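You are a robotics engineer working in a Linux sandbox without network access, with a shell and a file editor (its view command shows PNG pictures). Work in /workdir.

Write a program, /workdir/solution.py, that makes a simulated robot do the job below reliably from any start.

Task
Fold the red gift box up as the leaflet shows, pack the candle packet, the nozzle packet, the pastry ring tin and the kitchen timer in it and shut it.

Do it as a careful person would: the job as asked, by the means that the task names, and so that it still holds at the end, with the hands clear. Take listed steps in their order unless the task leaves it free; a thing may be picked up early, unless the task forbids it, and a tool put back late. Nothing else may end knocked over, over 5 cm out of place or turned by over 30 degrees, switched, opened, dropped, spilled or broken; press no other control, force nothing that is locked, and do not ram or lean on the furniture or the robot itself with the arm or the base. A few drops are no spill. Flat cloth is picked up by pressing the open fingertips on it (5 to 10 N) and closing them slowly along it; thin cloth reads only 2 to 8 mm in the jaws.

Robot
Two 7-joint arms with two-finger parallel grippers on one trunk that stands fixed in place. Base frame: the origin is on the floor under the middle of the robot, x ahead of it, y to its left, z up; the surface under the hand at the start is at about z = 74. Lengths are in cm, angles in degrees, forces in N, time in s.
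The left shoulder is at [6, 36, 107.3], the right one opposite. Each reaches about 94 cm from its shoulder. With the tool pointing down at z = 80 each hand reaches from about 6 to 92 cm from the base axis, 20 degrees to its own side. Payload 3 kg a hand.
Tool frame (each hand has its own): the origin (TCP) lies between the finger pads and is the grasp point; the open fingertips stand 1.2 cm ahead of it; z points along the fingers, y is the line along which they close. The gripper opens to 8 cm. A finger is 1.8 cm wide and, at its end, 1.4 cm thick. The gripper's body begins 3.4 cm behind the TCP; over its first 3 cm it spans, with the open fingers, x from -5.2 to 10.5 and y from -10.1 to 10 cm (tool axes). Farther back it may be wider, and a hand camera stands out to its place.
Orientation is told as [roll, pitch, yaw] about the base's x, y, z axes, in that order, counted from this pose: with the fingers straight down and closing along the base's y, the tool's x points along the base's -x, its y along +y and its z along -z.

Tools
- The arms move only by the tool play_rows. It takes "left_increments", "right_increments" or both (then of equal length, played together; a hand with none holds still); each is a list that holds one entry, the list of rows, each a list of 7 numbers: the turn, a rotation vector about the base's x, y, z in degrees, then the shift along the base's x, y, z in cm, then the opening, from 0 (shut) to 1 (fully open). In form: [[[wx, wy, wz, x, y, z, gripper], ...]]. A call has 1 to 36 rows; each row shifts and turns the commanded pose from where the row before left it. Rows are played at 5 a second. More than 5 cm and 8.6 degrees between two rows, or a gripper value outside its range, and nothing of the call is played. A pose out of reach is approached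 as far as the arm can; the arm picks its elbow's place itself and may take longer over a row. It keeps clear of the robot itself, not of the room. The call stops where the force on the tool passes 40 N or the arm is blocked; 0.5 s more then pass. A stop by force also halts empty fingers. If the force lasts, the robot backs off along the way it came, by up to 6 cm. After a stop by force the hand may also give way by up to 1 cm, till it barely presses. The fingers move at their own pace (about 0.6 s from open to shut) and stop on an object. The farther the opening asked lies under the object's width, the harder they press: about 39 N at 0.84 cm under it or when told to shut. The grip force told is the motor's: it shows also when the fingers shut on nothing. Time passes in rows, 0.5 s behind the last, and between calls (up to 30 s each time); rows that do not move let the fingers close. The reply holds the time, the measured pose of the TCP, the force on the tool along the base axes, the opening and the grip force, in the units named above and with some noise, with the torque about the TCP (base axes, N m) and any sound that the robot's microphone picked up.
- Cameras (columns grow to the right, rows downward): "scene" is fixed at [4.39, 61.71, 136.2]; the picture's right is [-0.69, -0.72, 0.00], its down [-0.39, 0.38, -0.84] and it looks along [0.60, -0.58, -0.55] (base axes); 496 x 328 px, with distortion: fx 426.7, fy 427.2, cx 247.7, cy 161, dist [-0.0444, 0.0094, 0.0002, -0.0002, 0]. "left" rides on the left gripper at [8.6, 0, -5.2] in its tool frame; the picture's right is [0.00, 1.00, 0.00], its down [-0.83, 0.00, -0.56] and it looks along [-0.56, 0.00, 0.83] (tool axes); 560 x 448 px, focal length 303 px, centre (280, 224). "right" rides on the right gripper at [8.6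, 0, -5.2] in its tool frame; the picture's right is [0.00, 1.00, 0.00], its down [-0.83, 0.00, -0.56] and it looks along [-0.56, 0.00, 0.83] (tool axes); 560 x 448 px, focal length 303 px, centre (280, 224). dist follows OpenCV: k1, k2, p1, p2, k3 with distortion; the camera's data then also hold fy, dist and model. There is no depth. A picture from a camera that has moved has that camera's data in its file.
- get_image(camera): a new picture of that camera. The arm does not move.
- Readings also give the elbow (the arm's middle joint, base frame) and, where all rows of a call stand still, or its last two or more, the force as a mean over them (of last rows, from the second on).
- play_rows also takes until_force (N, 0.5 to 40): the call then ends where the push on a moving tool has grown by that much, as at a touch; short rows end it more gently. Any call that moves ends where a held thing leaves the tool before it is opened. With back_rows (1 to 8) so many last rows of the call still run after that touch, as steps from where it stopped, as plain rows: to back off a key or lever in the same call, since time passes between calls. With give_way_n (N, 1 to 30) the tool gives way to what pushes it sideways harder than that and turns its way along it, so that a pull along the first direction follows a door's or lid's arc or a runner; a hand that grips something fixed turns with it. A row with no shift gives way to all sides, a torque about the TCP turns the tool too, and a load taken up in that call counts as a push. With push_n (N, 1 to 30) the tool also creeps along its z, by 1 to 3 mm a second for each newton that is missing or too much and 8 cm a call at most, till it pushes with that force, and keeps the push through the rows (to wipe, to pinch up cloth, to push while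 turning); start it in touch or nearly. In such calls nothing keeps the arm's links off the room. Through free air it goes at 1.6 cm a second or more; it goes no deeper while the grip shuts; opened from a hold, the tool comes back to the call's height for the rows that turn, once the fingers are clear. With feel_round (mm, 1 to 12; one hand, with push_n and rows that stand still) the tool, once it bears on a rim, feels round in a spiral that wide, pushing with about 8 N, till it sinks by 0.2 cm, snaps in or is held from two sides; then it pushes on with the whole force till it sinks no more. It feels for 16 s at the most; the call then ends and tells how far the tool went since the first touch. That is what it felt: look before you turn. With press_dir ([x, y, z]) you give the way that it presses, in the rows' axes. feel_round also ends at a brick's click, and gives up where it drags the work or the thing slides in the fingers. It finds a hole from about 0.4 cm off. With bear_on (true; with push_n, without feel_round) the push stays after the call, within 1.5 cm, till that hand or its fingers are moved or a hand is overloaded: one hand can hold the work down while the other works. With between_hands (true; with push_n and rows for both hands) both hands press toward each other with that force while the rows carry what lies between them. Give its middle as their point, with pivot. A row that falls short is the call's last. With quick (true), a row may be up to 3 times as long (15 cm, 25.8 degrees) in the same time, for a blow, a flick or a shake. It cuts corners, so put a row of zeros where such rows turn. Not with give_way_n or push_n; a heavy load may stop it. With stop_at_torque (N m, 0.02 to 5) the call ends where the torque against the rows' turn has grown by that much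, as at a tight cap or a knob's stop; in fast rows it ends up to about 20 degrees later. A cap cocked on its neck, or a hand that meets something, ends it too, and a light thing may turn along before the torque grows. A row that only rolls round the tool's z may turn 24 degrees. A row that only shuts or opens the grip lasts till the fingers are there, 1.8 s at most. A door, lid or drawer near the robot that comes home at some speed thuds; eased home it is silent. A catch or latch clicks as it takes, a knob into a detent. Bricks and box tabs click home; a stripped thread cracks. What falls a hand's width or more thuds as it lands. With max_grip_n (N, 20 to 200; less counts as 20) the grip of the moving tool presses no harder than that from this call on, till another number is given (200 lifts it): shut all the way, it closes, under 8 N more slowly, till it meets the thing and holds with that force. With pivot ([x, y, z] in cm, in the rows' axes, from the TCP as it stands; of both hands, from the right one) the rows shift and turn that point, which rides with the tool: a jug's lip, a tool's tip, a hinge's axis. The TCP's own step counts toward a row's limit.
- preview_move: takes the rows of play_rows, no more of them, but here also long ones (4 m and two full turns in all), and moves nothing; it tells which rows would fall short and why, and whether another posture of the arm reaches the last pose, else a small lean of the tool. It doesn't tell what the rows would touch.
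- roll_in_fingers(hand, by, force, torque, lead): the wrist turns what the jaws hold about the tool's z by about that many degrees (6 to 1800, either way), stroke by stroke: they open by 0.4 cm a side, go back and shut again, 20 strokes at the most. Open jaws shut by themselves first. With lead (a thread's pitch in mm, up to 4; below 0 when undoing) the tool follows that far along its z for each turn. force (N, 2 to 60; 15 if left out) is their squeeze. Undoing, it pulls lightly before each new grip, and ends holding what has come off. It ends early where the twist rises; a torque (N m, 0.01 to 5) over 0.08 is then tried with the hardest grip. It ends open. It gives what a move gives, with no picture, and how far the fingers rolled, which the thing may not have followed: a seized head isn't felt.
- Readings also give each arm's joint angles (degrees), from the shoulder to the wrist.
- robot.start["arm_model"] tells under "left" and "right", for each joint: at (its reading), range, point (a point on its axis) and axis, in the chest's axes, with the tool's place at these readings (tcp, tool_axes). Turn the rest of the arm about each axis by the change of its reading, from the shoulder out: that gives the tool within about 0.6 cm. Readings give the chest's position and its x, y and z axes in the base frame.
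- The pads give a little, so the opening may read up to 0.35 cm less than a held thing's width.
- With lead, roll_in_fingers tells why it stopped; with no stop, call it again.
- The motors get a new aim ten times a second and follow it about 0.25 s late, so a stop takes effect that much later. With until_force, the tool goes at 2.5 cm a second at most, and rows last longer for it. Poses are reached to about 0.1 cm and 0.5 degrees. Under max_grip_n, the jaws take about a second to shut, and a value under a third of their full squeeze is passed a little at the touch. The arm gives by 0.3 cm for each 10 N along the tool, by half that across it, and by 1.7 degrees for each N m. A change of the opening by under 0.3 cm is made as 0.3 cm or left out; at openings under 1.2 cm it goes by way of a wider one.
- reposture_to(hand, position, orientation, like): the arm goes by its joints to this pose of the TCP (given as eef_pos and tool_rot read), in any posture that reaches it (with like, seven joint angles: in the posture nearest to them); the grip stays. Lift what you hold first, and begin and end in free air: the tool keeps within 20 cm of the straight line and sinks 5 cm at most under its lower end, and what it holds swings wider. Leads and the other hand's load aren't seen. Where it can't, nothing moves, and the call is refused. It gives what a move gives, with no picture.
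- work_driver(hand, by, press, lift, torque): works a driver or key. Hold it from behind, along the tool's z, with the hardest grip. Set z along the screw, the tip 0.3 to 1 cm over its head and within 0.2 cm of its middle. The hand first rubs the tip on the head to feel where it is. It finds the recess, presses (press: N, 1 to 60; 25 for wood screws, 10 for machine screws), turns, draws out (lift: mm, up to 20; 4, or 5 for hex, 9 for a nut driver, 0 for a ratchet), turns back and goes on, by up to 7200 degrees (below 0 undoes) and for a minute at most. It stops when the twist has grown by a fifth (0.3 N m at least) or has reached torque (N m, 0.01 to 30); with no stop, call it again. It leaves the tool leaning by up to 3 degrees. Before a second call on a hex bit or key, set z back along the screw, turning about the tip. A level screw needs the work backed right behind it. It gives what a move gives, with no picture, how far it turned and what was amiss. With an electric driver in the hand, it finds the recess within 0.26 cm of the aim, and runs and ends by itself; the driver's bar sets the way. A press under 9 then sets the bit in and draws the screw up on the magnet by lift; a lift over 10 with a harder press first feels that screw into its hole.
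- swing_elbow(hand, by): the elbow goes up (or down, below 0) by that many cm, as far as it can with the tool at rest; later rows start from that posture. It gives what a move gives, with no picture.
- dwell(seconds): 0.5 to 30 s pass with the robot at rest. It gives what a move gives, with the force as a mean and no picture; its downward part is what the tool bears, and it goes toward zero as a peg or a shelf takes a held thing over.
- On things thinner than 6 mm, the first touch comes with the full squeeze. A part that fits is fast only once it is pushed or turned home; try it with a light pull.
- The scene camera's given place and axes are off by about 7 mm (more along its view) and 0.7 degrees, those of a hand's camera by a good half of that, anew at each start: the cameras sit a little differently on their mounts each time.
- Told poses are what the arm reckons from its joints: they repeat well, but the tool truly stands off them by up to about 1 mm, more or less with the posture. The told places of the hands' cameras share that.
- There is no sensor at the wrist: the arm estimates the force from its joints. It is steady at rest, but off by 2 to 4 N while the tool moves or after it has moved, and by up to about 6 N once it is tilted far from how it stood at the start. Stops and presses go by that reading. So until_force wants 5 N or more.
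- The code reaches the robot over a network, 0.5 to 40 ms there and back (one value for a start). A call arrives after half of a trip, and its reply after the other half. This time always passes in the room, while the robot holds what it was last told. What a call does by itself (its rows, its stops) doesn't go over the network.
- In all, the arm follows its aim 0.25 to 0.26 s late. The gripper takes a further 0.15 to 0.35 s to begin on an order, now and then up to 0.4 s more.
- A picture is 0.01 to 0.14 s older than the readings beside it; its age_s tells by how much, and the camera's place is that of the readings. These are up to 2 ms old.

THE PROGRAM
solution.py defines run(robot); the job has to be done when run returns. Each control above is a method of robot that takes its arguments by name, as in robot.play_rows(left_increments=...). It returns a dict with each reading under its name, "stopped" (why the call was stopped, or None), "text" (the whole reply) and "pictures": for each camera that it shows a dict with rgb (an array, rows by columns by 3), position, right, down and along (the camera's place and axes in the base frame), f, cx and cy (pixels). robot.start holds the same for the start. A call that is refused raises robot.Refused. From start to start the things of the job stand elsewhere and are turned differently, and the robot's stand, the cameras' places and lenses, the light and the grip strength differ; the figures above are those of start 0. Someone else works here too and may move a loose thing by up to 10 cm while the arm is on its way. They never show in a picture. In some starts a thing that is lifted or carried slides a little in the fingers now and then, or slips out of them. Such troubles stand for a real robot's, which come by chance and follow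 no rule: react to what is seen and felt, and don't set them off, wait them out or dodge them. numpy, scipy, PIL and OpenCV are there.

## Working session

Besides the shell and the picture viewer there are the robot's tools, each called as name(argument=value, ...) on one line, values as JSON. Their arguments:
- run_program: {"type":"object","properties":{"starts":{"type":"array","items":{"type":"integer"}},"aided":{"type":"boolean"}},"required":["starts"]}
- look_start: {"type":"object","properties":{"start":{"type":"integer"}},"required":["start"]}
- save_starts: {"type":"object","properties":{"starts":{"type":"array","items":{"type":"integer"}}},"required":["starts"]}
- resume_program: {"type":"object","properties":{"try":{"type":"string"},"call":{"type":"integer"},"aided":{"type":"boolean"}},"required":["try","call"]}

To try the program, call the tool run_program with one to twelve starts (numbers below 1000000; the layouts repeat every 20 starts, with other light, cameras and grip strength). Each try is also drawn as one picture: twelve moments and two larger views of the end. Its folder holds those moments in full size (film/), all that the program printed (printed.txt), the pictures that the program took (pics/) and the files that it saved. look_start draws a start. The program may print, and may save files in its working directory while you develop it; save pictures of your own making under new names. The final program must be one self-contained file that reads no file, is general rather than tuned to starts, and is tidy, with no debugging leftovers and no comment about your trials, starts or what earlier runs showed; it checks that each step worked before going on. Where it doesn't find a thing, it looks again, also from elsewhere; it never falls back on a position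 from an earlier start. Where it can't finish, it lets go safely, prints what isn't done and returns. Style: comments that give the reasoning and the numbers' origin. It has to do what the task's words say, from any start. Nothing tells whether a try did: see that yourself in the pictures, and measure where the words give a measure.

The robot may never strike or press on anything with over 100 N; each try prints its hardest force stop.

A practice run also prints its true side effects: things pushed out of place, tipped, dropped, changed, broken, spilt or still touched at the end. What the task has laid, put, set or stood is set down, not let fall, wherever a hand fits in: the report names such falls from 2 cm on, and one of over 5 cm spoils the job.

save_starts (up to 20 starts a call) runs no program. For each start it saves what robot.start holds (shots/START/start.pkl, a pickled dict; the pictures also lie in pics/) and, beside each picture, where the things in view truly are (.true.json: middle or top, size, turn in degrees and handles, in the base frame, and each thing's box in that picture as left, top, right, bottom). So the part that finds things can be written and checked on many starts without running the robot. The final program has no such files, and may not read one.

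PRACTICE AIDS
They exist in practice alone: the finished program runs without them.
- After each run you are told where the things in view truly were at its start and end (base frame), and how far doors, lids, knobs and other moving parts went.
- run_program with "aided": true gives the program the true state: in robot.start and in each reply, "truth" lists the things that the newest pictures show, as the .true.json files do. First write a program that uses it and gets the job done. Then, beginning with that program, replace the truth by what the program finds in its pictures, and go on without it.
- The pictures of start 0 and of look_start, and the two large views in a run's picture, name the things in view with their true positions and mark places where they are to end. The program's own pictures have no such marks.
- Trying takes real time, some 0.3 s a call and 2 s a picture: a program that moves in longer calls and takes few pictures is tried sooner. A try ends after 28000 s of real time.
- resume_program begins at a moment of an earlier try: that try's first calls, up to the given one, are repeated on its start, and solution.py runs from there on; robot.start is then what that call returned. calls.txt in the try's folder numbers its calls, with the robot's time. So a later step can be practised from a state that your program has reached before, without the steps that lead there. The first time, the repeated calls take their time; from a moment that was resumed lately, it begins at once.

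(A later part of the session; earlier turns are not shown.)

```bash
cd /workdir && cat src/e_vision.py src/e_world.py
```

```text
# ---------------------------------------------------------------------------------------------
# Vision
# ---------------------------------------------------------------------------------------------
class View:
    """A picture with its camera.  `mount` corrects the camera's told place (cm) and axes (degrees)."""

    def __init__(self, picture, mount, robot_balls=()):
        self.rgb = cv2.GaussianBlur(picture['rgb'].astype(np.float32), (0, 0), 0.7)
        self.told = np.array([picture[k] for k in ('right', 'down', 'along')], float).T
        self.told_place = np.array(picture['position'], float)
        self.focus, self.centre = picture['f'], vec(picture['cx'], picture['cy'])
        self.correct(mount)
        red, green, blue = self.rgb.transpose(2, 0, 1)
        # The card's red is over twice its green and blue; the pink packet, the floor and the
        # table stay well under 1.8 times.
        self.red = red > 1.8 * np.maximum(green, blue) + 4
        self.redness = red - green
        hidden = np.zeros(self.red.shape, np.uint8)
        for ball in robot_balls:
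            depth = (ball[:3] - self.place) @ self.axes[:, 2]
            if depth > ball[3] + 1:
                at = self.project(ball[:3])
                size = self.focus * ball[3] * np.linalg.norm(ball[:3] - self.place) / depth ** 2
                if np.abs(at).max() < 2000:
                    cv2.circle(hidden, (int(at[0]), int(at[1])), int(size), 1, -1)
        self.hidden = hidden.astype(bool) & ~self.red
        self.evidence = np.where(self.red, 1.0, np.where(self.hidden, 0.0, -1.0)).astype(np.float32)

    def correct(self, mount):
        self.place = self.told_place + self.told @ mount[:3]
        self.axes = self.told @ cv2.Rodrigues(np.radians(mount[3:]))[0]

    def project(self, points):
        d = (points - self.place) @ self.axes
        return self.centre + self.focus * d[..., :2] / np.maximum(d[..., 2:], 0.5)

    def on_plane(self, pixels, z):
        """Where the rays through the pixels meet a level plane."""
        xy = (np.asarray(pixels, float) - self.centre) / self.focus
        rays = xy @ self.axes[:, :2].T + self.axes[:, 2]
        return self.place + rays * (z - self.place[2]) / np.minimum(rays[..., 2:], -0.05)

    def sample(self, image, pixels):
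        """Interpolated values at an (n, m, 2) array of pixels; NaN outside the picture."""
        x, y = pixels.astype(np.float32).transpose(2, 0, 1)
        return cv2.remap(image, x, y, cv2.INTER_LINEAR, borderValue=(np.nan,) * 3)

    def face(self, frame, points):
        """Points of a panel, on the face that is turned to the camera."""
        R, t = frame
        return (points + UP * np.sign((self.place - t) @ R[:, 2]) * CARD / 2) @ R.T + t

    def silhouette(self, frames):
        mask = np.zeros(self.red.shape, np.uint8)
        for name, panel in PANELS.items():
            corners = self.project(self.face(frames[name], panel[3]))
            cv2.fillPoly(mask, [np.round(corners * 8).astype(np.int32)], 1, shift=3)
        return mask


def _rim(outline, step=0.5):
    """Points along a panel's outline, clear of its corners, and their tangents."""
    points, tangents = [], []
    for a, b in zip(outline, np.roll(outline, -1, 0)):
        n = int(np.linalg.norm(b - a) / step) - 1
        points += [a + (b - a) * (k + 1) / (n + 1) for k in range(n)]
        tangents += [unit(b - a)] * max(n, 0)
    return np.reshape(points, (-1, 3)), np.reshape(tangents, (-1, 3))


RIMS = {name: _rim(panel[3]) for name, panel in PANELS.items()}


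def overlap(views, box):
    """Red pixels that the box would cover, less the other pixels that it would cover."""
    frames = panel_frames(box)
    return sum(float(view.evidence[view.silhouette(frames) > 0].sum()) for view in views)


def rough_fit(views, start, free):
    """Climb to the best overlap, in steps that halve from 4 cm, 12 degrees of yaw, 24 of a crease."""
    def merit(box):
        # A crease has to earn its move, so that one that is out of sight stays put.
        moves = [abs(box[key] - start[key]) if -30 < box[key] < 135 else np.inf for key in free if key not in POSE]
        return overlap(views, box) - 8 * sum(moves)

    box, best = start, merit(start)
    for scale in (1, 0.5, 0.25, 0.12):
        improved = True
        while improved:
            improved = False
            for key, way in product(free, (1, -1)):
                trial = {**box, key: box[key] + way * scale * {'x': 4, 'y': 4, 'yaw': 12}.get(key, 24)}
                score = merit(trial)
                if score > best + 1:
                    box, best, improved = trial, score, True
    return box


def rim_pixels(view, frames, along=0.0):
    return view.project(np.vstack([view.face(frames[name], points + along * tangents)
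                                   for name, (points, tangents) in RIMS.items()]))


def match_edges(view, box, reach):
    """For the rim points on the box's silhouette: the nearby edge of the red area in the picture.

    Returns their indices, their outward normals, the edges' pixels, and how many were in sight.
    """
    frames = panel_frames(box)
    at = rim_pixels(view, frames)
    normal = (rim_pixels(view, frames, 0.1) - at)[:, ::-1] * (1, -1)
    normal /= np.linalg.norm(normal, axis=1, keepdims=True) + 1e-9
    mask = view.silhouette(frames).astype(np.float32)

    def across(image, offsets):
        return view.sample(image, at[:, None] + normal[:, None] * np.asarray(offsets, float)[:, None])

    sides = across(mask, (-2.5, 2.5))
    normal *= np.where(sides[:, :1] < sides[:, 1:], -1, 1)
    on_rim = (across(mask, (-5, -2.5)).min(1) > 0.9) & (across(mask, (2.5, 5, 8)).max(1) < 0.1)
    on_rim &= across(view.hidden.astype(np.float32), (0, 3)).max(1) < 0.1
    offsets = np.arange(-reach, reach + 0.1, 0.5)
    fall = np.nan_to_num(across(view.redness, offsets - 1) - across(view.redness, offsets + 1))
    is_edge = (across(view.evidence, offsets - 2.5) > 0) & (across(view.evidence, offsets + 2.5) < 0)
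    peak = np.where(is_edge, fall, 0).argmax(1)
    near_peak = np.clip(fall, 0, None) ** 2 * (np.abs(offsets - offsets[peak, None]) <= 1.5)
    shift = near_peak @ offsets / (near_peak.sum(1) + 1e-9)
    found = np.flatnonzero(on_rim & is_edge.any(1) & (fall[np.arange(len(at)), peak] > 8))
    return found, normal[found], (at + normal * shift[:, None])[found], int(on_rim.sum())


def fine_fit(views, start, spread, build):
    """Least squares on the silhouette's edges.

    `build` turns the unknowns into a box, `spread` says how far each may be from `start`.
    Returns the unknowns and the share of the rim in sight that lies within 2 pixels of an edge.
    """
    x = np.array(start, float)
    for reach in (9, 7, 5, 4, 3, 3):
        box = build(x)
        matches = [match_edges(view, box, reach) for view in views]

        def misses(unknowns):
            frames = panel_frames(build(unknowns))
            return np.concatenate([((rim_pixels(view, frames)[i] - edge) * normal).sum(1)
                                   for view, (i, normal, edge, _) in zip(views, matches)])

        miss = misses(x)
        J = np.array([(misses(x + 0.02 * e) - miss) / 0.02 for e in np.eye(len(x))]).T
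        # Neighbouring points err together, so each counts as if it were 3 pixels uncertain.
        weight = 1 / (1 + (miss / (0.3 * reach)) ** 2) / 9
        prior = 1 / np.square(spread)
        x -= np.linalg.solve(J.T * weight @ J + np.diag(prior), J.T * weight @ miss + prior * (x - start))
    return x, np.sum(np.abs(misses(x)) < 2) / max(60, sum(m[3] for m in matches))


def fit_box(views, box, expected, likely=1):
    """The box as the views show it, and the fit's quality.

    `expected` names the creases that have been worked on, with the angles that they should have.
    The fit sets out from there (1), from the old angles (0) and from half-way between, for a failed
    fold.  Where the views can hardly tell these apart, the `likely` one wins.
    """
    # The other creases may have crept by a degree or two, unless they are locked.
    locked = LOCKED if box['inner'] > 80 else ()
    spread = [{'x': 3, 'y': 3, 'yaw': 8}.get(key, 10 if key in expected else 0.1 if key in locked else 1.5)
              for key in box]
    fits = []
    for done in (1, 0, 0.5) if any(abs(box[key] - expected[key]) > 15 for key in expected) else (likely,):
        start = {key: old + done * (expected.get(key, old) - old) for key, old in box.items()}
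        start = rough_fit(views, start, POSE + tuple(expected))
        x, quality = fine_fit(views, list(start.values()), spread, lambda x: dict(zip(box, x)))
        fit = dict(zip(box, x))
        fits.append((overlap(views, fit) + 150 * (done == likely), fit, quality))
    return max(fits, key=lambda fit: fit[0])[1:]


def ear_angle(views, box, name):
    """A folded ear lies within the box's outline, but its brown top edge shows against the red."""
    _, hinge, out, outline = PANELS[name]
    top = hinge + np.linspace(1, 3.6, 12)[:, None] * out + outline[2, 0] * U
    below = top - np.sign(outline[2, 0]) * 0.7 * U

    def contrast(angle):
        frame = panel_frames({**box, name: angle})[name]
        lines = [top @ frame[0].T + frame[1]]
        samples = [view.sample(view.evidence, view.project(np.array(lines + [view.face(frame, below)])))
                   for view in views]
        return sum(np.nansum(face - edge) for edge, face in samples)

    angles = np.arange(-35.0, 125)
    return angles[gaussian_filter1d([contrast(angle) for angle in angles], 2.5).argmax()]


def find_blank(views):
    """The flat blank, from the largest red patch on the table; None if there is none."""
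    patches = []
    for view in views:
        count, labels, stats, _ = cv2.connectedComponentsWithStats(view.red.astype(np.uint8))
        if count > 1:
            pixels = np.argwhere(labels == 1 + stats[1:, cv2.CC_STAT_AREA].argmax())[:, ::-1]
            patches.append(view.on_plane(pixels[::7], TABLE + CARD)[:, :2])
    points = max(patches, key=len, default=())
    if len(points) < 500:
        return None
    long_way = np.linalg.eigh(np.cov(points.T))[1][:, 1]
    # The middle of the blank's area lies 6.5 cm from the base's middle, toward the lid.
    guesses = [flat_box(*(points.mean(0) + 6.5 * d), wrap(heading(d) - 90)) for d in (long_way, -long_way)]
    return max((rough_fit(views, guess, POSE) for guess in guesses), key=lambda box: overlap(views, box))


def calibrate(views, box):
    """Fit the blank and both cameras' mounts together; `views` maps a hand to its views.

    The blank is flat, of known shape and seen with the wrists turned differently, which fixes all
    six errors of a mount.  The task puts them near 0.4 cm and 0.4 degrees.
    """
    def build(x):
        for hand, mount in zip(HANDS, (x[3:9], x[9:])):
            for view in views[hand]:
                view.correct(mount)
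        return flat_box(*x[:3])

    x, quality = fine_fit(views['left'] + views['right'], [box[key] for key in POSE] + [0] * 12,
                          [3, 3, 8] + [0.4] * 12, build)
    return build(x), {'left': x[3:9], 'right': x[9:]}, quality


Good = namedtuple('Good', 'hue length width band')
# Hue in degrees, size in cm, and the heights between which the colour makes the outline: the tin's
# body is grey under its lid, and the timer is widest at its waist.
GOODS = {'candle packet': Good(218, 6.6, 4.2, (0, 2.1)), 'nozzle packet': Good(337, 6.2, 4.4, (0, 2.1)),
         'pastry ring tin': Good(130, 5.3, 5.3, (1.3, 2)), 'kitchen timer': Good(46, 5.55, 5.55, (1.1, 1.5))}
THICK = 2.1                                 # all four are as high as this, to a millimetre
FLOOR = 0.35                                # the tray's floor and the box's lie this high
LYING = FLOOR + THICK / 2                   # the height of a good's middle there
Sighting = namedtuple('Sighting', 'p R miss')       # a good's middle, its axes, the fit's miss in cm
COMPASS = np.c_[cos(np.arange(0, 360, 15)), sin(np.arange(0, 360, 15))]


def is_round(name):
    return GOODS[name].length == GOODS[name].width


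def corners(name, p, R, band=(0, THICK)):
    """A good's outline at two heights above its underside, the upper one first."""
    good = GOODS[name]
    shape = COMPASS if is_round(name) else np.array([(1, 1), (-1, 1), (-1, -1), (1, -1)])
    outline = shape * (good.length / 2, good.width / 2)
    return np.vstack([np.c_[outline, np.full(len(shape), z - THICK / 2)] for z in band[::-1]]) @ R.T + p


def patches(view, name):
    """For each patch of the good's colour and about its size: its place and its extent in pixels."""
    hue, saturation, value = cv2.cvtColor(view.rgb, cv2.COLOR_RGB2HSV).transpose(2, 0, 1)
    # The strict mask parts a good from a tinted table.  The loose one takes in a lamp's glare, which
    # pales the colour and shifts its hue the more the paler it is.
    for least, shift in ((0.3, 13), (0.12, np.interp(saturation, (0.2, 0.4), (40, 13)))):
        mask = ((np.abs(wrap(hue - GOODS[name].hue)) < shift) & (saturation > least) & (value > 30)).astype(np.uint8)
        mask = cv2.morphologyEx(cv2.medianBlur(mask, 3), cv2.MORPH_CLOSE, np.ones((5, 5), np.uint8))
        for contour in cv2.findContours(mask, cv2.RETR_EXTERNAL, cv2.CHAIN_APPROX_NONE)[0]:
            pixels = contour[:, 0].astype(float)
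            middle = view.on_plane(pixels.mean(0), TABLE + LYING)
            scale = ((middle - view.place) @ view.axes[:, 2]) / view.focus
            whole = pixels.min() > 0 and np.all(pixels.max(0) < np.subtract(mask.shape[::-1], 1))
            if whole and 2.5 < np.ptp(pixels, axis=0).max() * scale < 12 and cv2.contourArea(contour) * scale ** 2 > 3:
                yield middle, (pixels @ COMPASS.T).max(0) + 0.5


def fit_good(name, outlines, middle, tilts=((),)):
    """The pose that fits the good to its patch's extent in each view: level, or from these tilts on.

    The unknowns are x, y, yaw, the patch's bleed in pixels, the rise over the floor and two tilts.
    """
    def pose(x):
        x = np.r_[x, 0, 0]
        return (vec(x[0], x[1], TABLE + LYING + x[4]),
                turn(UP, x[2]) @ turn(U, x[5]) @ turn(V, x[6]))

    def misses(x):
        p, R = pose(x)
        points = corners(name, p, R, GOODS[name].band)
        sunk = min(corners(name, p, R)[:, 2].min() - TABLE + 0.1, 0)        # nothing lies below the table top
        return np.concatenate([((view.project(points) @ COMPASS.T).max(0) + x[3] - extent)
                               * ((p - view.place) @ view.axes[:, 2]) / view.focus for view, extent in outlines]
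                              + [(0.1 * x[3], (0.1 if len(outlines) > 1 else 5) * x[4], 3 * sunk)])

    yaws = (0, 90) if is_round(name) else (0, 45, 90, 135)
    best = min((least_squares(misses, (*middle[:2], yaw, 0, 0, *tilt), x_scale='jac', max_nfev=25)
                for yaw, tilt in product(yaws, tilts)), key=lambda fit: fit.cost)
    return Sighting(*pose(best.x), np.sqrt(np.mean(best.fun ** 2)))


def find_good(views, name, may_tilt=False):
    """The good, as the patches of its colour that are most like it show it; None if there are none."""
    choices = [([(view, extent) for view, (_, extent) in zip(views, choice)], choice[0][0])
               for choice in product(*(patches(view, name) for view in views))
               if np.ptp([middle for middle, _ in choice], axis=0).max() < 5]
    if not choices:
        return None
    seen, choice = min(((fit_good(name, *choice), choice) for choice in choices), key=lambda fit: fit[0].miss)
    # A level good fits to about 0.04 cm.  After a slip it may lean on something or stand on edge.
    if may_tilt:
        tilted = fit_good(name, *choice, tilts=((30, 0), (-30, 0), (0, 30), (0, -30), (80, 0), (-80, 0), (0, 80)))
        if tilted.miss < min(0.65 * seen.miss, seen.miss - 0.025):
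            seen = tilted
    # Heights are only good to half a centimetre, so a low good is taken to lie on the floor.
    if seen.p[2] < TABLE + LYING + 0.5 and seen.R[2, 2] > cos(6):
        seen = seen._replace(p=vec(*seen.p[:2], TABLE + LYING))
    return seen if seen.miss < 0.9 else None


def leaflet_heights(cells, taken):
    """The leaflet stands on 42 by 19 cm and leans back from its front edge, to a height of 27 cm.

    It is placed by its front and left edges, which the cameras see best: taken inside, bare outside.
    """
    edges = np.array([-k * V for k in range(1, 42, 2)] + [k * U for k in range(1, 19, 2)])
    bands = np.array([[edges + side * k * (U - V) for k in (1, 2.5, 4)] for side in (1, -1)])

    def contrast(placing):
        corner, yaw = placing
        at = np.moveaxis(bands @ turn(UP, yaw).T + corner - cells[0, 0], -1, 0)[:2]
        inside, outside = map_coordinates(taken * 1.0, at, order=1, cval=0.5)
        return inside.sum() - outside.sum()

    outline = cells[taken & ~binary_erosion(taken, border_value=1)]
    corner, yaw = max(product(outline, range(-30, 31, 2)), key=contrast, default=(-99 * U, 0))
    behind, left, _ = np.moveaxis((cells - corner) @ turn(UP, yaw), -1, 0)
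    return np.clip(1.4 * behind, 1, 27) * (abs(behind - 10) < 11) * (abs(left + 21) < 22)


class Room:
    """The table's front edge, and a map in 1 cm cells of the things that stand on the table."""
    X, Y = np.arange(15.0, 110), np.arange(-80.0, 60)

    def __init__(self, views, box, goods):
        cells = np.dstack([*np.meshgrid(self.X, self.Y, indexing='ij'), np.full((self.X.size, self.Y.size), TABLE)])
        changes, seen, bare = [], [], []
        for view in views:
            pixels = view.project(cells)
            off_blank = distance_transform_edt(view.silhouette(panel_frames(box)) == 0)
            # Bare table is the smooth area round the blank.  The faintest outline of a thing, the
            # leaflet's, changes the brightness by 6 % a pixel, the grain by under 1 %.
            colour = np.log(cv2.GaussianBlur(view.rgb, (0, 0), 1.3) + 1)
            smooth = np.hypot(*np.gradient(colour, axis=(0, 1))).max(2) < 0.025
            areas = cv2.connectedComponents((smooth & ~view.hidden).astype(np.uint8), connectivity=4)[1]
            around = np.bincount(areas[(off_blank > 4) & (off_blank < 9)], minlength=areas.max() + 1)
            table = (around > 0.1 * around.sum())[areas] & (areas > 0) | (off_blank < 5)
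            bare.append(view.sample(table.astype(np.float32), pixels) > 0.5)
            seen.append(view.sample(view.hidden.astype(np.float32), pixels) == 0)
            colour = view.sample(np.where((off_blank < 5)[..., None], np.nan, colour), pixels)
            changes.append(np.abs(colour[2:] - colour[:-2]).sum(2))
        # The robot stands square to the table: the edge is the last row, short of the blank's middle,
        # along three quarters of which the colour changes by more than the table's own mottling.
        rows = [(x, np.percentile(row[row > 0], 25)) for x, row in zip(self.X[1:], np.hstack(changes))
                if x < box['x'] - 8 and np.sum(row > 0) > 40]
        self.edge = max((x for x, change in rows if change > 0.1), default=box['x'] - 10)
        # A cell is taken where no camera sees bare table; an unseen cell is like the nearest seen one.
        bare = np.any(bare, 0) | (cells[..., 0] < self.edge + 2)
        taken = binary_opening(np.any(seen, 0) & ~bare, np.ones((3, 3)))
        taken = distance_transform_edt(~taken) < distance_transform_edt(~bare)
        # The tray reaches 16 cm from the goods' middle and stands 2.5 cm high with them.  Other things
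        # are taken to be mounds, as steep as the leaflet.
        on_tray = np.linalg.norm(cells - np.mean(goods, 0), axis=2) < 18
        mounds = taken * np.where(on_tray, 2.5, np.minimum(1 + 1.6 * distance_transform_edt(taken), 27))
        self.heights = np.maximum(mounds, leaflet_heights(cells, taken))
        self.mind(0)

    def mind(self, height):
        """Keep clear of the things that are higher than this."""
        heights = np.where(self.heights > height, self.heights, 0)
        self.distances = distance_transform_edt(np.arange(45) >= heights[..., None])

    def distance(self, points):
        """From the nearest thing; the map errs by about 1 cm on the safe side."""
        cells = np.moveaxis(points - (self.X[0], self.Y[0], TABLE), -1, 0)
        return map_coordinates(self.distances, cells, order=1, mode='nearest')

    def clearance(self, balls):
        """Of an arm's balls from the things, and from the unknown room beyond 90 cm to either side."""
        return (np.minimum(self.distance(balls[..., :3]), 90 - np.abs(balls[..., 1])) - balls[..., 3]).min()

    def leeway(self, box):
        """Least distance of the box, with its lid laid flat, from the things on the table."""
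        frames = panel_frames(dict(box, back=0, lid=0))
        return self.distance(np.vstack([RIMS[name][0][::3] @ R.T + t for name, (R, t) in frames.items()])).min()

    def bears(self, box):
        """Whether the box stands on the table as far as the root of its lid, where hands press."""
        R, t = box_frame(box)
        return min((R @ (u, v, 0) + t)[0] for u in (-SIDE_U, SIDE_U) for v in (WALL_V, -19)) > self.edge
```

```bash
cd /workdir && cat src/f_robot.py src/g_plan.py
```

```text
# ---------------------------------------------------------------------------------------------
# Moving the hands: for real, and in rehearsal
# ---------------------------------------------------------------------------------------------
# A hand that has no part in a motion waits out to its side, over a foot above the table.
PARKED = {'left': Pose(vec(38, 44, 108), DOWN, 8), 'right': Pose(vec(28, -60, 108), DOWN, 8)}
ROWS = 36                                   # the most that one call plays


class Hands:
    """Motions are written against this class, with all poses in the box's frame."""
    box = None

    def in_room(self, pose):
        return moved(pose, *box_frame(self.box))

    def in_box(self, pose):
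        R, t = box_frame(self.box)
        return moved(pose, R.T, -R.T @ t)

    def aim(self, hand):
        return self.in_box(self.aims[hand])

    def rows(self, hand, poses, step):
        """Straight lines through the poses, in rows of at most `step` cm and 2.7 degrees per cm.

        A stop comes 0.25 s late, in which the push on the table grows by 33 N for each cm.  So a hand
        that is low enough to meet anything sinks by no more than 1.1 cm a row, which keeps it under 90 N.
        """
        rows, a = [], self.aims[hand]
        for b in map(self.in_room, poses):
            sink = (a.p[2] - b.p[2]) / 1.1 if b.p[2] < TABLE + 12 else 0
            swing = Rotation.from_matrix(b.R @ a.R.T).as_rotvec()
            angle = np.degrees(np.linalg.norm(swing)) / np.clip(2.7 * step, 4, 8)
            count = int(np.ceil(max(1, np.linalg.norm(b.p - a.p) / step, angle, sink)))
            rows += [Pose(a.p + k * (b.p - a.p), cv2.Rodrigues(k * swing)[0] @ a.R,
                          a.opening + k * (b.opening - a.opening)) for k in np.arange(1, count + 1) / count]
            a = b
        return rows

    def go(self, hand, *poses, step=3, **options):
        return self.play({hand: self.rows(hand, poses, step)}, **options)

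    def together(self, step=3, **poses):
        self.play({hand: self.rows(hand, way, step) for hand, way in poses.items()})

    def approach(self, hand, *poses, step=3):
        """Go through free air, then take out what the arm has missed its aim by."""
        self.go(hand, *poses, step=step)
        self.sync(hand)

    def grip(self, hand, opening, **options):
        self.go(hand, *[self.aim(hand)._replace(opening=opening)] * 4, **options)

    def rise(self, hand, z):
        self.go(hand, at_height(self.aim(hand), z))


class Rehearsal(Hands):
    """Stands in for the robot and only notes where the hands would go."""

    def __init__(self, job):
        self.box, self.goods, self.aims, self.path = dict(job.box), job.goods, {}, []
        self.clicks = 2

    def enter(self, **poses):
        self.aims = {hand: self.in_room(pose) for hand, pose in poses.items()}
        self.path, self.busy = [poses], list(poses)

    def play(self, rows, **options):
        for k in range(max(map(len, rows.values()))):
            self.aims.update({hand: way[k] for hand, way in rows.items() if k < len(way)})
            self.path.append({hand: self.aim(hand) for hand in self.aims})

    def touch(self, hand, pose, force, step=0.25):
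        self.go(hand, pose)
        return 0.0

    def width(self, hand):
        return 0.0

    def sync(self, *args, **options):
        pass

    wait = view = confirm = confirm_good = bear_on = pinch = expect = sync


class Job(Hands):
    """The real robot, and all that is known of the box and the room."""

    def __init__(self, robot):
        self.robot, self.reply = robot, robot.start
        self.arms = {hand: Arm(hand, robot.start) for hand in HANDS}
        self.aims = {hand: measured(robot.start, hand) for hand in HANDS}
        self.mounts = {hand: np.zeros(6) for hand in HANDS}
        self.box = flat_box(0, 0, 0)
        self.room = self.routes = None
        self.busy, self.goods = [], {}
        self.clicks = 0
        self.keep = KEEP
        self.random = np.random.default_rng(0)

    def joints(self, hand):
        return np.array([self.reply[hand + '_joint angles']], float)

    def width(self, hand):
        return self.reply[hand + '_grip_width']

    def sync(self, hand):
        self.aims[hand] = measured(self.reply, hand)._replace(opening=self.aims[hand].opening)

    def play(self, rows, slack=1.8, **options):
        """Play rows of poses; returns whether a touch that was asked for ended them.

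        The arm gives by 1.2 cm under the 40 N that stop a call; more than `slack` means that it fell short.
        """
        count = max(map(len, rows.values()))
        rows = {hand: way + way[-1:] * (count - len(way)) for hand, way in rows.items()}
        for first in range(0, count, ROWS):
            increments = {}
            for hand, way in rows.items():
                way = [self.aims[hand]] + way[first:first + ROWS]
                increments[hand + '_increments'] = [[
                    [*Rotation.from_matrix(b.R @ a.R.T).as_rotvec(degrees=True).tolist(), *(b.p - a.p).tolist(),
                     float(np.clip(b.opening / 8, 0, 1))] for a, b in zip(way, way[1:])]]
                self.aims[hand] = way[-1]
            try:
                self.reply = self.robot.play_rows(**increments, **options)
            except self.robot.Refused as refusal:
                for hand in rows:
                    self.sync(hand)
                raise Trouble(f'the robot refuses a move: {refusal}')
            self.clicks += sum(line.count('click') for line in self.reply['text'].splitlines()
                               if line.startswith('heard'))
            stopped = self.reply['stopped']
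            short = any(np.linalg.norm(measured(self.reply, hand).p - self.aims[hand].p) > slack for hand in rows)
            if stopped or short or 'push_n' in options:
                for hand in rows:
                    self.sync(hand)
            if stopped and 'held thing' in stopped and all(way[-1].opening > 0 for way in rows.values()):
                # Jaws that are not to shut only push the card along, and it may well slide between them.
                done = first + int(re.search(r'row (\d+)', stopped)[1]) - 1
                return self.play({hand: way[done:] for hand, way in rows.items()}, slack, **options)
            if stopped and 'until_force' in options:
                return True
            if stopped or short:
                raise Trouble(stopped or 'a hand fell short of its pose')
        return False

    def touch(self, hand, pose, force, step=0.25):
        """Creep toward the pose till the push has grown by `force`; returns how far short that was."""
        self.go(hand, pose, step=step, until_force=force)
        self.sync(hand)
        return np.linalg.norm(self.aim(hand).p - pose.p)

    def expect(self, condition, complaint):
        if not condition:
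            raise Trouble(complaint)

    def bear_on(self, hand, pose, force):
        """Press straight down at about this pose, and keep pressing while the other hand works."""
        self.sync(hand)
        # Under load the hand gives 2 mm away from its shoulder, which would drag the card along.
        back = 0.2 * unit((self.arms[hand].shoulder - self.aims[hand].p) * (1, 1, 0))
        self.play({hand: [shifted(self.aims[hand], k * back) for k in (0.3, 0.6, 0.8, 0.9, 1, 1)]},
                  slack=np.inf, push_n=force, bear_on=True, press_dir=[0, 0, -1])
        self.expect(np.linalg.norm(self.aim(hand).p - pose.p) < 0.8, f'the {hand} hand has not come to rest on the card')

    def pinch(self, hand, widths, force):
        """Shut the jaws, and make sure that they hold something as thick as expected."""
        self.grip(hand, 0, max_grip_n=force)
        self.wait(0.5)
        self.expect(widths[0] < self.width(hand) < widths[1], f'the {hand} jaws read {self.width(hand)} cm')

    def wait(self, seconds):
        self.reply = self.robot.dwell(seconds=seconds)

    def enter(self, **poses):
        """Bring both arms, high over the table, into the postures that the plan has chosen."""
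        self.busy = list(poses)
        for hand, corners in self.routes:
            # In legs of 50 degrees at most, the robot keeps to the way that was checked.
            for a, b in zip(corners, corners[1:]):
                for posture in np.linspace(a, b, 1 + int(np.ceil((np.abs(b - a).max() - 3) / 50)))[1:]:
                    self.reposture(hand, posture)
        self.together(**{hand: [poses.get(hand, self.in_box(PARKED[hand]))] for hand in HANDS})

    def routes_to(self, postures):
        """Ways for one arm after the other, as (hand, corners); None if there are no free ones."""
        orders = [[(first, *self.route(first, postures[first], self.joints(OTHER[first])[0])),
                   (OTHER[first], *self.route(OTHER[first], postures[OTHER[first]], postures[first]))]
                  for first in HANDS]
        order = max(orders, key=lambda routes: min(gap for _, _, gap in routes))
        return [(hand, corners) for hand, corners, _ in order] if all(gap > 0 for _, _, gap in order) else None

    def route(self, hand, goal, other_posture):
        """A way by the joints: straight if that is free, else round a corner.

        Returns its corners and its least gap to things, the other arm, the trunk and the box below.
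        """
        arm, start = self.arms[hand], self.joints(hand)[0]
        other = self.arms[OTHER[hand]].balls(other_posture[None])

        def gap(postures):
            balls = arm.balls(postures)
            hand_balls = balls[:, ARM_BALLS:]
            lowest = (hand_balls[..., 2] - hand_balls[..., 3]).min(1)
            return min(self.room.clearance(balls), arm_gap(balls, other, grippers=True) - 1,
                       arm.own_gap(postures).min() + 1, hand_balls[..., 0].min() - 15,
                       lowest.min() - lowest[[0, -1]].min() + 6)

        # An arm that stands close to something has to be able to leave.
        credit = np.clip(0.1 - gap(start[None]), 0, 1)
        best = (None, -np.inf)
        for spread in np.linspace(0, 50, 150):
            corner = np.clip((start + goal) / 2 + spread * self.random.normal(size=7), arm.low + 8, arm.high - 8)
            least = credit + gap(np.vstack([np.linspace(start, corner, 8), np.linspace(corner, goal, 8)]))
            if least > best[1]:
                best = ([start, corner, goal] if spread else [start, goal], least)
            if best[1] > 3 - spread / 25:
                break
        return best

    def reposture(self, hand, posture):
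        frame = self.arms[hand].frames(posture[None])[0, 7, :3]
        angles = Rotation.from_matrix(frame[:, :3] @ DOWN).as_euler('xyz', degrees=True)
        try:
            self.reply = self.robot.reposture_to(hand=hand, position=frame[:, 3].tolist(),
                                                 orientation=angles.tolist(), like=posture.tolist())
        except self.robot.Refused as refusal:
            raise Trouble(f'the {hand} arm cannot change its posture: {refusal}')
        self.sync(hand)

    def view(self, hand):
        picture = self.robot.get_image(camera=hand)['pictures'][hand]
        p, R, opening = measured(self.reply, hand)
        # Balls along each finger, and over the other arm, mask what the robot itself hides.
        balls = [(*(p + R @ (0, side * (opening / 2 + y), z)), radius)
                 for side in (1, -1) for y, z, radius in ((0.6, 0.4, 1.4), (0.9, -1, 1.6), (1.3, -2.4, 1.9))]
        other = self.arms[OTHER[hand]].balls(self.joints(OTHER[hand]))[0] + (0, 0, 0, 0.7)
        return View(picture, self.mounts[hand], np.vstack([balls, other]))

    def look(self, expected, likely=1):
        """Measure the box's place and the creases that are expected to have changed."""
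        views = [self.view(hand) for hand in HANDS]
        box, quality = fit_box(views, self.box, expected, likely)
        self.expect(quality > 0.7, 'the box does not look as expected')
        if box['front'] < 15:
            box.update({name: ear_angle(views, box, name) for name in expected
                        if name.endswith(' ear') and box[PANELS[name][0]] > 65})
        self.box = box

    def follow(self, views):
        """Take the box's place from views that were made for something else, if they show it well."""
        box, quality = fit_box(views, self.box, {})
        if quality > 0.7:
            self.box.update({key: box[key] for key in POSE})

    def confirm(self, *hands):
        """A last look before a contact, since someone may have moved the box meanwhile."""
        box, quality = fit_box([self.view(hand) for hand in hands], self.box, {})
        off = np.hypot(box['x'] - self.box['x'], box['y'] - self.box['y']) + abs(box['yaw'] - self.box['yaw']) / 6
        # Views from so near and askew show too little of the box to fit as well as the others.
        self.expect(off < 1.2 and quality > 0.2, 'the box has been moved')

    def confirm_good(self, name):
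        seen = find_good([self.view('left')], name)
        # One view takes the good to lie on the floor, so it errs by about as much as it is raised.
        leeway = 0.8 + abs(self.goods[name].p[2] - TABLE - LYING)
        self.expect(seen and np.linalg.norm((seen.p - self.goods[name].p)[:2]) < leeway, f'the {name} has been moved')


# ---------------------------------------------------------------------------------------------
# Planning: where the box has to lie for a motion, and in which postures the arms begin it
# ---------------------------------------------------------------------------------------------
# A plan's score is the least of: the gap between the arms in cm, the gap to the things on the
# table plus 2.5 cm, and a third of the joints' margin in degrees.  The robot itself refuses rows
# where the modelled gap between the arms comes to about 1 cm.
AMPLE, LEAST = 4.0, 1.5
Plan = namedtuple('Plan', 'score place variant routes')


def rehearse(job, motion, variant):
    """The hands' poses along a motion, about 3 cm or 12 degrees apart."""
    rehearsal = Rehearsal(job)
    motion(rehearsal, **variant)
    path = rehearsal.path[:1]
    for poses in rehearsal.path:
        if any(np.linalg.norm(p.p - path[-1][hand].p) + 10 * np.linalg.norm(p.R - path[-1][hand].R) > 2.9
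               for hand, p in poses.items()):
            path.append(poses)
    return path


def ways(job, hand, path, places):
    """For each place, an arm's best ways along the path, as (score, cost, first posture, balls)."""
    arm, now = job.arms[hand], job.joints(hand)
    goals = [[moved(poses[hand], *box_frame(place)) if hand in poses else PARKED[hand] for place in places]
             for poses in path]
    p, R = (np.array([[pose[k] for pose in row] for row in goals]) for k in (0, 1))
    seeds = np.vstack([now, job.random.uniform(arm.low + 20, arm.high - 20, (90 if len(places) > 1 else 300, 7))])
    which = np.repeat(np.arange(len(places)), len(seeds))
    q, miss = arm.solve(np.tile(seeds, (len(places), 1)), p[0, which], R[0, which], 25)
    useful = np.flatnonzero((miss < 0.2) & (arm.margin(q) > 3 * LEAST))
    useful = useful[np.unique(np.c_[which, np.round(q / 25)][useful], axis=0, return_index=True)[1]]
    q, which = q[useful], which[useful]
    track, score = [], np.full(len(q), AMPLE)
    for t in range(len(path)):
        if t == 0 or not np.array_equal(p[t, 0], p[t - 1, 0]) or not np.array_equal(R[t, 0], R[t - 1, 0]):
            q, miss = arm.solve(q, p[t, which], R[t, which], 2)
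            elbow = arm.frames(q)[:, 3, :3, 3]          # to stay high, off the trunk and not far behind it
            score = np.min([score, np.where(miss < 0.3, arm.margin(q) / 3, -miss), elbow[:, 2] - TABLE - 20,
                            np.hypot(*elbow[:, :2].T) - 22, elbow[:, 0] + 14, arm.own_gap(q)], 0)
        track.append(q)
    track = np.stack(track, 1)
    cost = np.abs(track[:, 0] - now).sum(1) / 800      # of equals, the nearest posture wins
    elbows = arm.frames(track[:, 0])[:, 3, :3, 3]
    chosen = [[] for _ in places]
    for i in np.argsort(cost - score):
        others = chosen[which[i]]
        if score[i] > LEAST and len(others) < 6 and all(np.linalg.norm(elbows[i] - elbows[j]) > 5 for j in others):
            others.append(i)
    return [[(min(score[i], job.room.clearance(balls) + 2.5), cost[i], track[i, 0], balls)
             for i in indices for balls in [arm.balls(track[i])]] for indices in chosen]


def best_plan(job, motion, variants, places):
    """Earlier variants and nearer places are preferred.  The score is 0 if nothing can be done."""
    best, merit = Plan(0, None, None, None), 0
    for rank, variant in enumerate(variants):
        if merit > AMPLE - 0.5:
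            break
        path = rehearse(job, motion, variant)
        for place, lefts, rights in zip(places, *(ways(job, hand, path, places) for hand in HANDS)):
            effort = (rank / 10 + np.hypot(place['x'] - job.box['x'], place['y'] - job.box['y']) / 60
                      + abs(place['yaw'] - job.box['yaw']) / 200)
            for left, right in product(lefts, rights):
                score, cost = min(left[0], right[0]), left[1] + right[1] + effort
                if score > max(LEAST, merit + cost):
                    score = min(score, arm_gap(left[3], right[3]))
                if score > max(LEAST, merit + cost):
                    routes = job.routes_to(dict(left=left[2], right=right[2])) if place is job.box else []
                    if routes is not None:
                        best, merit = Plan(score, place, variant, routes), score - cost
    return best


def free_places(job):
    """Places to which the box can be slid without meeting a thing or leaving the table."""
    places = [dict(job.box, x=job.room.edge + x, y=y, yaw=yaw)
              for x in range(9, 28, 3) for y in range(-38, -7, 4) for yaw in range(-45, 76, 15)]
    tightest = min(job.room.leeway(job.box), 1.5) - 0.5

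    def reachable(place):
        return all(job.room.leeway({key: old + k * (place[key] - old) for key, old in job.box.items()}) >= tightest
                   for k in (0.2, 0.4, 0.6, 0.8))

    places = [place for place in places if job.room.bears(place) and job.room.leeway(place) > 2 and reachable(place)]
    # Both cameras have to get there as well.
    path = rehearse(job, watch, dict(left=FRONT_VIEWS[0], right=END_VIEWS[1]))
    return [place for place, *found in zip(places, *(ways(job, hand, path, places) for hand in HANDS)) if all(found)]


def perform(job, motion, variants=({},)):
    """Play a motion where the box lies."""
    plan = best_plan(job, motion, variants, [job.box])
    if plan.score < LEAST:
        raise Trouble(f'the arms cannot reach for {motion.__name__}')
    job.routes = plan.routes
    return motion(job, **plan.variant)


def make_room(job, motion, variants=({},)):
    """Slide the box to a better place for a motion, unless it lies well enough."""
    here = best_plan(job, motion, variants, [job.box]).score if job.room.bears(job.box) else 0
    if here < AMPLE - 1:
        plan = best_plan(job, motion, variants, free_places(job))
        if plan.score > here + 0.5:
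            perform(job, slide_box, options(place=[plan.place], lean=(0, 20), camera=(1, -1), hand=HANDS[::-1]))
            inspect(job)


def options(**choices):
    """Every combination of the choices, as variants for a motion."""
    return [dict(zip(choices, values)) for values in product(*choices.values())]
```

```bash
cd /workdir && cat src/h_tray.py
```

```text
# ---------------------------------------------------------------------------------------------
# Motions for the sides, the ears and the front wall
# ---------------------------------------------------------------------------------------------
# A crease that is held bent for some seconds keeps about KEEP of what lay beyond its first
# SPRING degrees, so a panel that is to stand upright has to be bent to about 150 degrees.
KEEP, SPRING, SOAK = 0.6, 6, 5
SIDE = {'near': -1, 'far': 1}               # the sign of u
HIGH = 26                                   # height at which motions begin and end


def across(hand, lean=0):
    """Jaws along u, camera and body turned away from the other hand."""
    return leaning(SIGN[hand] * V, lean, SIGN[hand] * V)


def watch(job, left, right):
    """The left camera looks along the box from the front; the right one from the lid's end or a side."""
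    job.enter(left=left, right=right)


FRONT_VIEWS = [tool((0, 14, HIGH), across('left', 10), 8), tool((-6, 18, HIGH), leaning(unit(V - U / 3), 22, V), 8)]
END_VIEWS = [tool((0, v, HIGH), across('right', 10), 8) for v in (-26, -18)]
SIDE_VIEWS = [tool((s * u, -13, HIGH), leaning(s * U, lean, s * U), 8)
              for u, lean in ((15, 6), (9, 0)) for s in (-1, 1)]


def close_up(job):
    """Both cameras low over the flat blank."""
    poses = {hand: tool((-3, v, 13), DOWN, 8) for hand, v in zip(HANDS, (11, -21))}
    job.enter(**{hand: at_height(pose, HIGH) for hand, pose in poses.items()})
    job.together(**{hand: [pose] for hand, pose in poses.items()})


def begin(job, **poses):
    """Come down to these poses from above and from wider apart, and take a last look."""
    job.enter(**{hand: at_height(shifted(pose, 6 * SIGN[hand] * V), HIGH) for hand, pose in poses.items()})
    job.together(**{hand: [pose] for hand, pose in poses.items()})
    job.confirm(*poses)


def leave(job):
    job.together(**{hand: [at_height(job.aim(hand), max(HIGH, job.aim(hand).p[2]))] for hand in job.busy})


def let_go(job, hand):
    """A hand that bears on the card aims up to 2 cm into it, and has to come free in the first row."""
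    job.go(hand, shifted(job.aim(hand), 3 * UP), step=4, slack=3)
    job.sync(hand)


def hold_down(job, hand, pose, force=24):
    """Pin the card with the hand in this pose, so that the other hand's push cannot shift it."""
    job.approach(hand, shifted(pose, 1.2 * UP))
    job.touch(hand, shifted(pose, -0.8 * UP), 6)
    job.bear_on(hand, pose, force)


class Edge(namedtuple('Edge', 'hinge out length upright')):
    """A panel as one hand works on it: a point under the hinge, the direction and the distance to
    the free edge, and the tool's axes.  Fingers are placed at `r` from the hinge and height `z`."""

    def finger(self, r, z, tilt, opening, aside):
        R = turn(np.cross(UP, self.out), tilt) @ self.upright
        return tool(self.hinge + r * self.out + z * UP, R, opening, aside * self.out)

    def back(self, r, z, tilt=-1):
        """The back of the shut fingers, on the side that faces the hinge."""
        return self.finger(r, z, tilt, 0, -FINGER)

    def pad(self, r, z, tilt=0):
        """The pad of the outer finger of the open hand."""
        return self.finger(r, z, tilt, 8, 4)


def prise(job, hand, edge, bite, way):
    """Take a flat panel's edge along (r, z) points, although no fingertip gets under the card as it lies.

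    The fingers push `bite` cm into the edge.  That loads the arm like a spring, with 10 N or so, and
    friction then carries the edge up with them.
    """
    beside = edge.length + 0.7
    job.approach(hand, edge.back(beside, 8), edge.back(beside, 1))
    # The arm's height is only good to a millimetre, so it is taken from a touch on the table.
    # Past the table's edge there is none, and the fingers may go lower.
    z = max(job.touch(hand, edge.back(beside, -0.6), 5) - 0.6, -0.2)
    job.expect(z < 0.25, 'something lies beside the card')
    # Fingers that slide on the table jam and hop, so they feel for the edge 1.3 mm over it and
    # sink to 0.4 mm only there.
    job.go(hand, edge.back(beside, z + 0.13))
    off = job.touch(hand, edge.back(edge.length - 1.2, z + 0.13), 6, step=0.15) - 1.2
    job.expect(off > -0.9, 'the edge of the card is not felt')
    z += 0.04
    for _ in range(2):
        job.approach(hand, edge.back(edge.length + off + 0.15, z))
    job.go(hand, edge.back(edge.length + off - bite, z), step=0.15)
    job.go(hand, *[edge.back(r + off - bite, z + 0.95 * height) for r, height in way])
    job.wait(SOAK)
    job.go(hand, shifted(job.aim(hand), 1.5 * edge.out - 0.8 * UP), edge.back(beside + 0.6, 2), step=0.5)
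    job.approach(hand, edge.back(beside + 0.6, 4))


def overbend(job, hand, edge, now, peak, slant=0):
    """Push a half-raised panel over to `peak` degrees, hold it there and let it come back.

    With a slant the fingers go ahead of the wrist, which saves the arm some reach.
    """
    length, half = edge.length, CARD / 2

    def at(a):
        tilt = np.interp(a, (20, 40, 90), (2.6, slant / 3, slant))
        # Up to the vertical the pad pushes the edge; beyond, the finger's end pushes the face.
        if a <= 85:
            # A low panel hardly comes nearer as it rises, so the pad leads it, or it would slip off.
            lead = np.interp(a, (30, 75), (0.6, 0))
            return edge.pad(length * cos(a) + half * sin(a) - lead, max(0.25, half + length * sin(a) - 0.9), tilt)
        r = length - 0.85
        return edge.pad(r * cos(a) + half * sin(a), half + r * sin(a) - half * cos(a), tilt)

    # The pad sets out well below the edge, and meets it wherever it is.
    now = np.clip(now - 15, 11, 80)
    outside = shifted(at(now), (length * (1 - cos(now)) + 1.3) * edge.out)
    job.approach(hand, at_height(outside, 9), outside)
    job.go(hand, at(now), step=0.5)
    job.go(hand, *map(at, np.arange(now, 90, 5)), *map(at, np.linspace(90, peak, 13)))
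    job.wait(SOAK)
    job.go(hand, *map(at, np.linspace(peak, 70, 9)))
    job.go(hand, edge.pad(2.8, 6, slant / 2), edge.pad(2.8, 8, slant / 2), step=2)


def lift_side(job, side, worker, lean, bite, v):
    """One hand pins the base, `v` from its middle, while the other lifts a side till it keeps about 20 degrees."""
    s, holder = SIDE[side], OTHER[worker]
    edge = Edge(vec(s * SIDE_U, (8.5 - v) * SIGN[worker], 0), s * U, WALL, across(worker))
    # The gripper's body is 20 cm wide and lower than a wall, so it has to miss a side that stands.
    beside = job.box['far side' if side == 'near' else 'near side'] > 15
    pin = tool((2.9 * s * beside, v * SIGN[holder], CARD), across(holder, lean), 6 if beside else 8)
    begin(job, **{holder: shifted(pin, 12 * UP + 3 * SIGN[holder] * V), worker: edge.back(2, 14)})
    job.go(holder, shifted(pin, 6 * UP))
    hold_down(job, holder, pin)
    prise(job, worker, edge, bite, [(WALL * cos(a), WALL * sin(a)) for a in (1, 2, 3.5, 5, *np.arange(7, 48, 2.5))])
    let_go(job, holder)
    leave(job)


def stand_side(job, side, worker, lean, peak, v, slant):
    """The other hand pins the flat front or the lid, just clear of the ears that stick out along it.

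    The push acts `v` from the middle toward that hand, so that it does not swing the blank round.
    """
    holder = OTHER[worker]
    edge = Edge(vec(SIDE[side] * SIDE_U, v * SIGN[holder], 0), SIDE[side] * U, WALL, across(worker))
    pin = tool((0, 16.2 * SIGN[holder], CARD), across(holder, lean), 8)
    begin(job, **{holder: shifted(pin, 12 * UP), worker: shifted(edge.pad(5.6, 14), 8 * SIGN[worker] * V)})
    hold_down(job, holder, pin)
    overbend(job, worker, edge, job.box[side + ' side'], peak, slant)
    let_go(job, holder)
    leave(job)


def pin_by_palm(job, holder, lean, worker_pose, v=2.6):
    """With the sides up, the gripper's body bears on their top edges and steadies them too."""
    outward = SIGN[holder] * V
    # The body begins 4.6 cm above the fingers' end and is 2.4 cm thick there.
    height = WALL + CARD / 2 - 4.6 * cos(lean) + 1.2 * sin(lean)
    palm = tool(v * outward + height * UP, across(holder, lean), 0)
    begin(job, **{holder: shifted(palm, 12 * UP + 4 * outward), OTHER[holder]: worker_pose})
    job.go(holder, shifted(palm, 6 * UP))
    hold_down(job, holder, palm, 22)


def fold_ears(job, end, lean, tilt, peaks):
    """Shut fingers walk round the hinge of each ear at one end of the box."""
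    worker = 'left' if end == 'front' else 'right'
    f, R = SIGN[worker], across(worker, tilt)

    def at(s, a, z=3.5, gap=0.0):
        along, normal = vec(-s * sin(a), f * cos(a), 0), vec(s * cos(a), f * sin(a), 0)
        # The fingers' end is 2.8 by 1.86 cm; its leading corner meets the ear 3.9 cm from the hinge.
        corner = np.tanh(4 * normal) * (FINGER + 0.3, 0.93, 0)
        reach = np.abs(normal) @ (FINGER + 0.3, 0.93, 0)
        return tool(vec(s * SIDE_U, f * EAR_V, z) + (3.9 + corner @ along / 2) * along
                    + (CARD / 2 + reach + gap) * normal, R, 0)

    pin_by_palm(job, OTHER[worker], lean, tool((0, 14 * f, 14), R, 0), v=3.6)
    for side, peak in peaks.items():
        s, start = SIDE[side], min(job.box[f'{side} {end} ear'], -8)
        job.approach(worker, at(s, start, 8, 1.2), at(s, start, gap=1.2))
        job.go(worker, *[at(s, a) for a in np.linspace(start + 3, peak, 20)])
        job.wait(SOAK)
        job.go(worker, *[at(s, a) for a in np.linspace(peak, 70, 8)], at(s, 70, 5.5), at(s, 70, 8))
    let_go(job, OTHER[worker])
    leave(job)


def slide_box(job, place, hand, camera, lean):
    """Pinch the near side, which stands from the first fold on, and slide the box over the table."""
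    R = leaning(SIGN[hand] * V, lean, camera * SIGN[hand] * V)
    grip = tool((-SIDE_U, 0, 2.9), R, 3.6)
    begin(job, **{hand: shifted(grip, 14 * UP)})
    job.approach(hand, shifted(grip, 4 * UP), shifted(grip, -0.15 * U))
    job.go(hand, grip)
    job.pinch(hand, (0.1, 0.7), 20)
    R_box, t_box = box_frame(job.box)
    R_new, t_new = box_frame(place)
    job.go(hand, moved(shifted(grip._replace(opening=0), 0.05 * UP), R_box.T @ R_new, R_box.T @ (t_new - t_box)),
           step=1.5)
    job.grip(hand, 3.2)
    job.rise(hand, HIGH)
    job.box.update({key: place[key] for key in POSE})


def lift_front(job, camera, lean, bite):
    """Lift the front's three panels by their free edge.

    They curl as they come up, most at the wall's top, and only a crease bent past 20 degrees keeps
    anything.  Once the edge stays off the table, a finger pad takes it along a wider arc.
    """
    edge = Edge(WALL_V * V, V, FRONT_END - WALL_V, axes(-UP, camera * U))
    curls = [dict(job.box, front=a, top=1.6 * a, inner=a) for a in (0.2, 0.4, 0.7, *np.arange(1, 18, 0.7))]
    pin_by_palm(job, 'right', lean, edge.back(7, 12))
    prise(job, 'left', edge, bite, [front_edge(curl)[1:] - (WALL_V, CARD / 2) for curl in curls])
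    job.approach('left', *[edge.pad(edge.length + 0.8, 3, 2.6)] * 3, edge.pad(edge.length + 0.7, 0.2, 2.6), step=2)
    job.go('left', edge.pad(edge.length + 0.4, 0.2, 2.6), edge.pad(edge.length - 0.45, 0.2, 2.6), step=0.25)
    job.go('left', *[edge.pad(r * cos(a), r * sin(a) - 0.6, np.interp(a, (25, 60), (2.6, 20)))
                     for a in (7, 10, 13, 16, 20, 24, *range(28, 66, 4))
                     for r in [np.interp(a, (4, 20, 40, 70), (9.85, 9.6, 9.4, 9.3))]])
    job.wait(2)
    job.go('left', edge.pad(5.85, 7, 20), edge.pad(8.85, 4.5, 10), edge.pad(10.6, 4.5), edge.pad(10.6, 9), step=1)
    let_go(job, 'right')
    leave(job)


def front_edge(box):
    """Where the front's free edge is, in the box's frame."""
    R, t = panel_frames(dict(box, x=0, y=0, yaw=0))['inner']
    return R @ (FRONT_END * V) + t - TABLE * UP


def close_front(job, camera, lean):
    """Stand the front wall, roll the inner wall over the ears and press its tabs home.

    The fingers work over one tab, 5 cm from the middle, where they miss the other hand's bracket.
    """
    edge = Edge(vec(5 * camera, WALL_V, 0), V, FRONT_END - WALL_V, axes(-UP, camera * U))

    def over_top(f, tilt=20):
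        """On the inner wall, 4 cm from the standing wall's top and f degrees from the vertical."""
        return edge.back(-0.25 - 4 * sin(f) + 0.15 * cos(f), 5.2 + 4 * cos(f) + 0.15 * sin(f), tilt)

    def jaws(inner, width, z, tilt=0, squeeze=0.0):
        pose = edge.finger(inner + width / 2 - WALL_V, z, tilt, width, 0)
        return pose._replace(opening=max(0, width - squeeze))

    if front_edge(job.box)[1] > 9.5:
        under = np.clip(front_edge(job.box)[2] - 0.9, 1.2, 3.6)
        pin_by_palm(job, 'right', lean, edge.back(10.6, 12, 20))
        job.approach('left', edge.back(10.6, under, 20))
        job.go('left', *[edge.back(r * cos(a), 0.15 + r * sin(a), 20) for a in range(int(under * 6.7), 106, 4)
                         for r in [np.interp(a, (24, 100), (9.0, 8.6))]], step=0.8)
        job.go('left', *[over_top(f) for f in range(40, 71, 6)])
        # The push is now downward, so the palm may leave; it would be in the opening fingers' way.
        palm = job.aim('right')
        job.approach('right', *[shifted(palm, vec(0, *by)) for by in ((-1, 2), (-3.2, 4.6), (-12, 6))], step=2.6)
        job.go('left', *map(over_top, np.linspace(70, 88, 6), np.linspace(20, 0, 6)))
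        # The jaws open till the outer finger has passed the wall.
        job.go('left', *[jaws(5.3 - 0.6 * k, 4 * k, 5.5) for k in np.linspace(0, 1, 10)], max_grip_n=200)
    else:
        # A front that has been folded before leans out by 40 degrees, with the inner wall about level.
        # The outer finger stands it up again, and the inner one comes in over the inner wall.
        pin = tool((0, -16.2, CARD), across('right', lean), 8)
        begin(job, right=shifted(pin, 12 * UP), left=jaws(4.6, 8, 13, 15))
        hold_down(job, 'right', pin)
        job.approach('left', jaws(4.6, 8, 4.2, 15))
        job.go('left', jaws(0.6, 8, 5.4, 15), step=0.4, max_grip_n=200)
        job.go('left', *[jaws(8.55 - w, w, 4.4 + w / 8, 15) for w in np.linspace(8, 4, 8)])
        let_go(job, 'right')
    curl = []
    for f in range(96, 137, 5):
        r = np.interp(f, (90, 150), (2.8, 3.4))
        inner = 7.48 - r * sin(f) + 0.15 * cos(f)
        curl.append(jaws(inner, np.interp(f, (96, 130), (8.7, 8.35)) - inner, 5.07 + r * cos(f) + 0.15 * sin(f)))
    with suppress(Trouble):                 # the clicks tell what has come of it
        job.go('left', *curl)
        # The tabs scrape over the base on their last 20 degrees.  That takes a pinch as low as the
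        # gripper's body allows, with the inner finger the lower one.
        job.go('left', jaws(5, 3.5, 1.45, -5), step=0.3)
        job.go('left', *[jaws(8.5 - w, w, 1.4, -5, 0.9) for w in np.linspace(3.5, 1.2, 10)])
        press_tabs(job)
    # A wall that has not locked spreads to 4.7 cm, and in narrower jaws it would be lifted along.
    job.go('left', jaws(4.9, 8, 2.2, -5), step=0.15)
    job.go('left', jaws(4.9, 8, 9))
    leave(job)
    return {} if job.clicks else SPRUNG


def press_tabs(job):
    """Drive the pinched inner wall down, harder each time, till both tabs have clicked."""
    for force in (26, 31, 35):
        job.grip('left', 0, max_grip_n=200)
        # A lighter pinch still keeps the tabs over their slots, and friction then drives them in.
        job.grip('left', 0, max_grip_n=20)
        job.sync('left')
        pinched = job.aim('left')
        job.touch('left', shifted(pinched, -2.5 * UP), force)
        # The jaws go on bearing down as they loosen, and the gripper's body presses the wall's top level.
        loose = shifted(job.aim('left')._replace(opening=1.7), -0.6 * UP)
        with suppress(Trouble):
            job.go('left', *[loose._replace(opening=0)] * 3, *[loose] * 3, step=0.25)
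        job.sync('left')
        job.touch('left', shifted(job.aim('left'), -1.8 * UP), force - 6)
        job.go('left', at_height(job.aim('left'), pinched.p[2] - 0.15), step=0.5)
        if job.clicks >= 2:
            break
```

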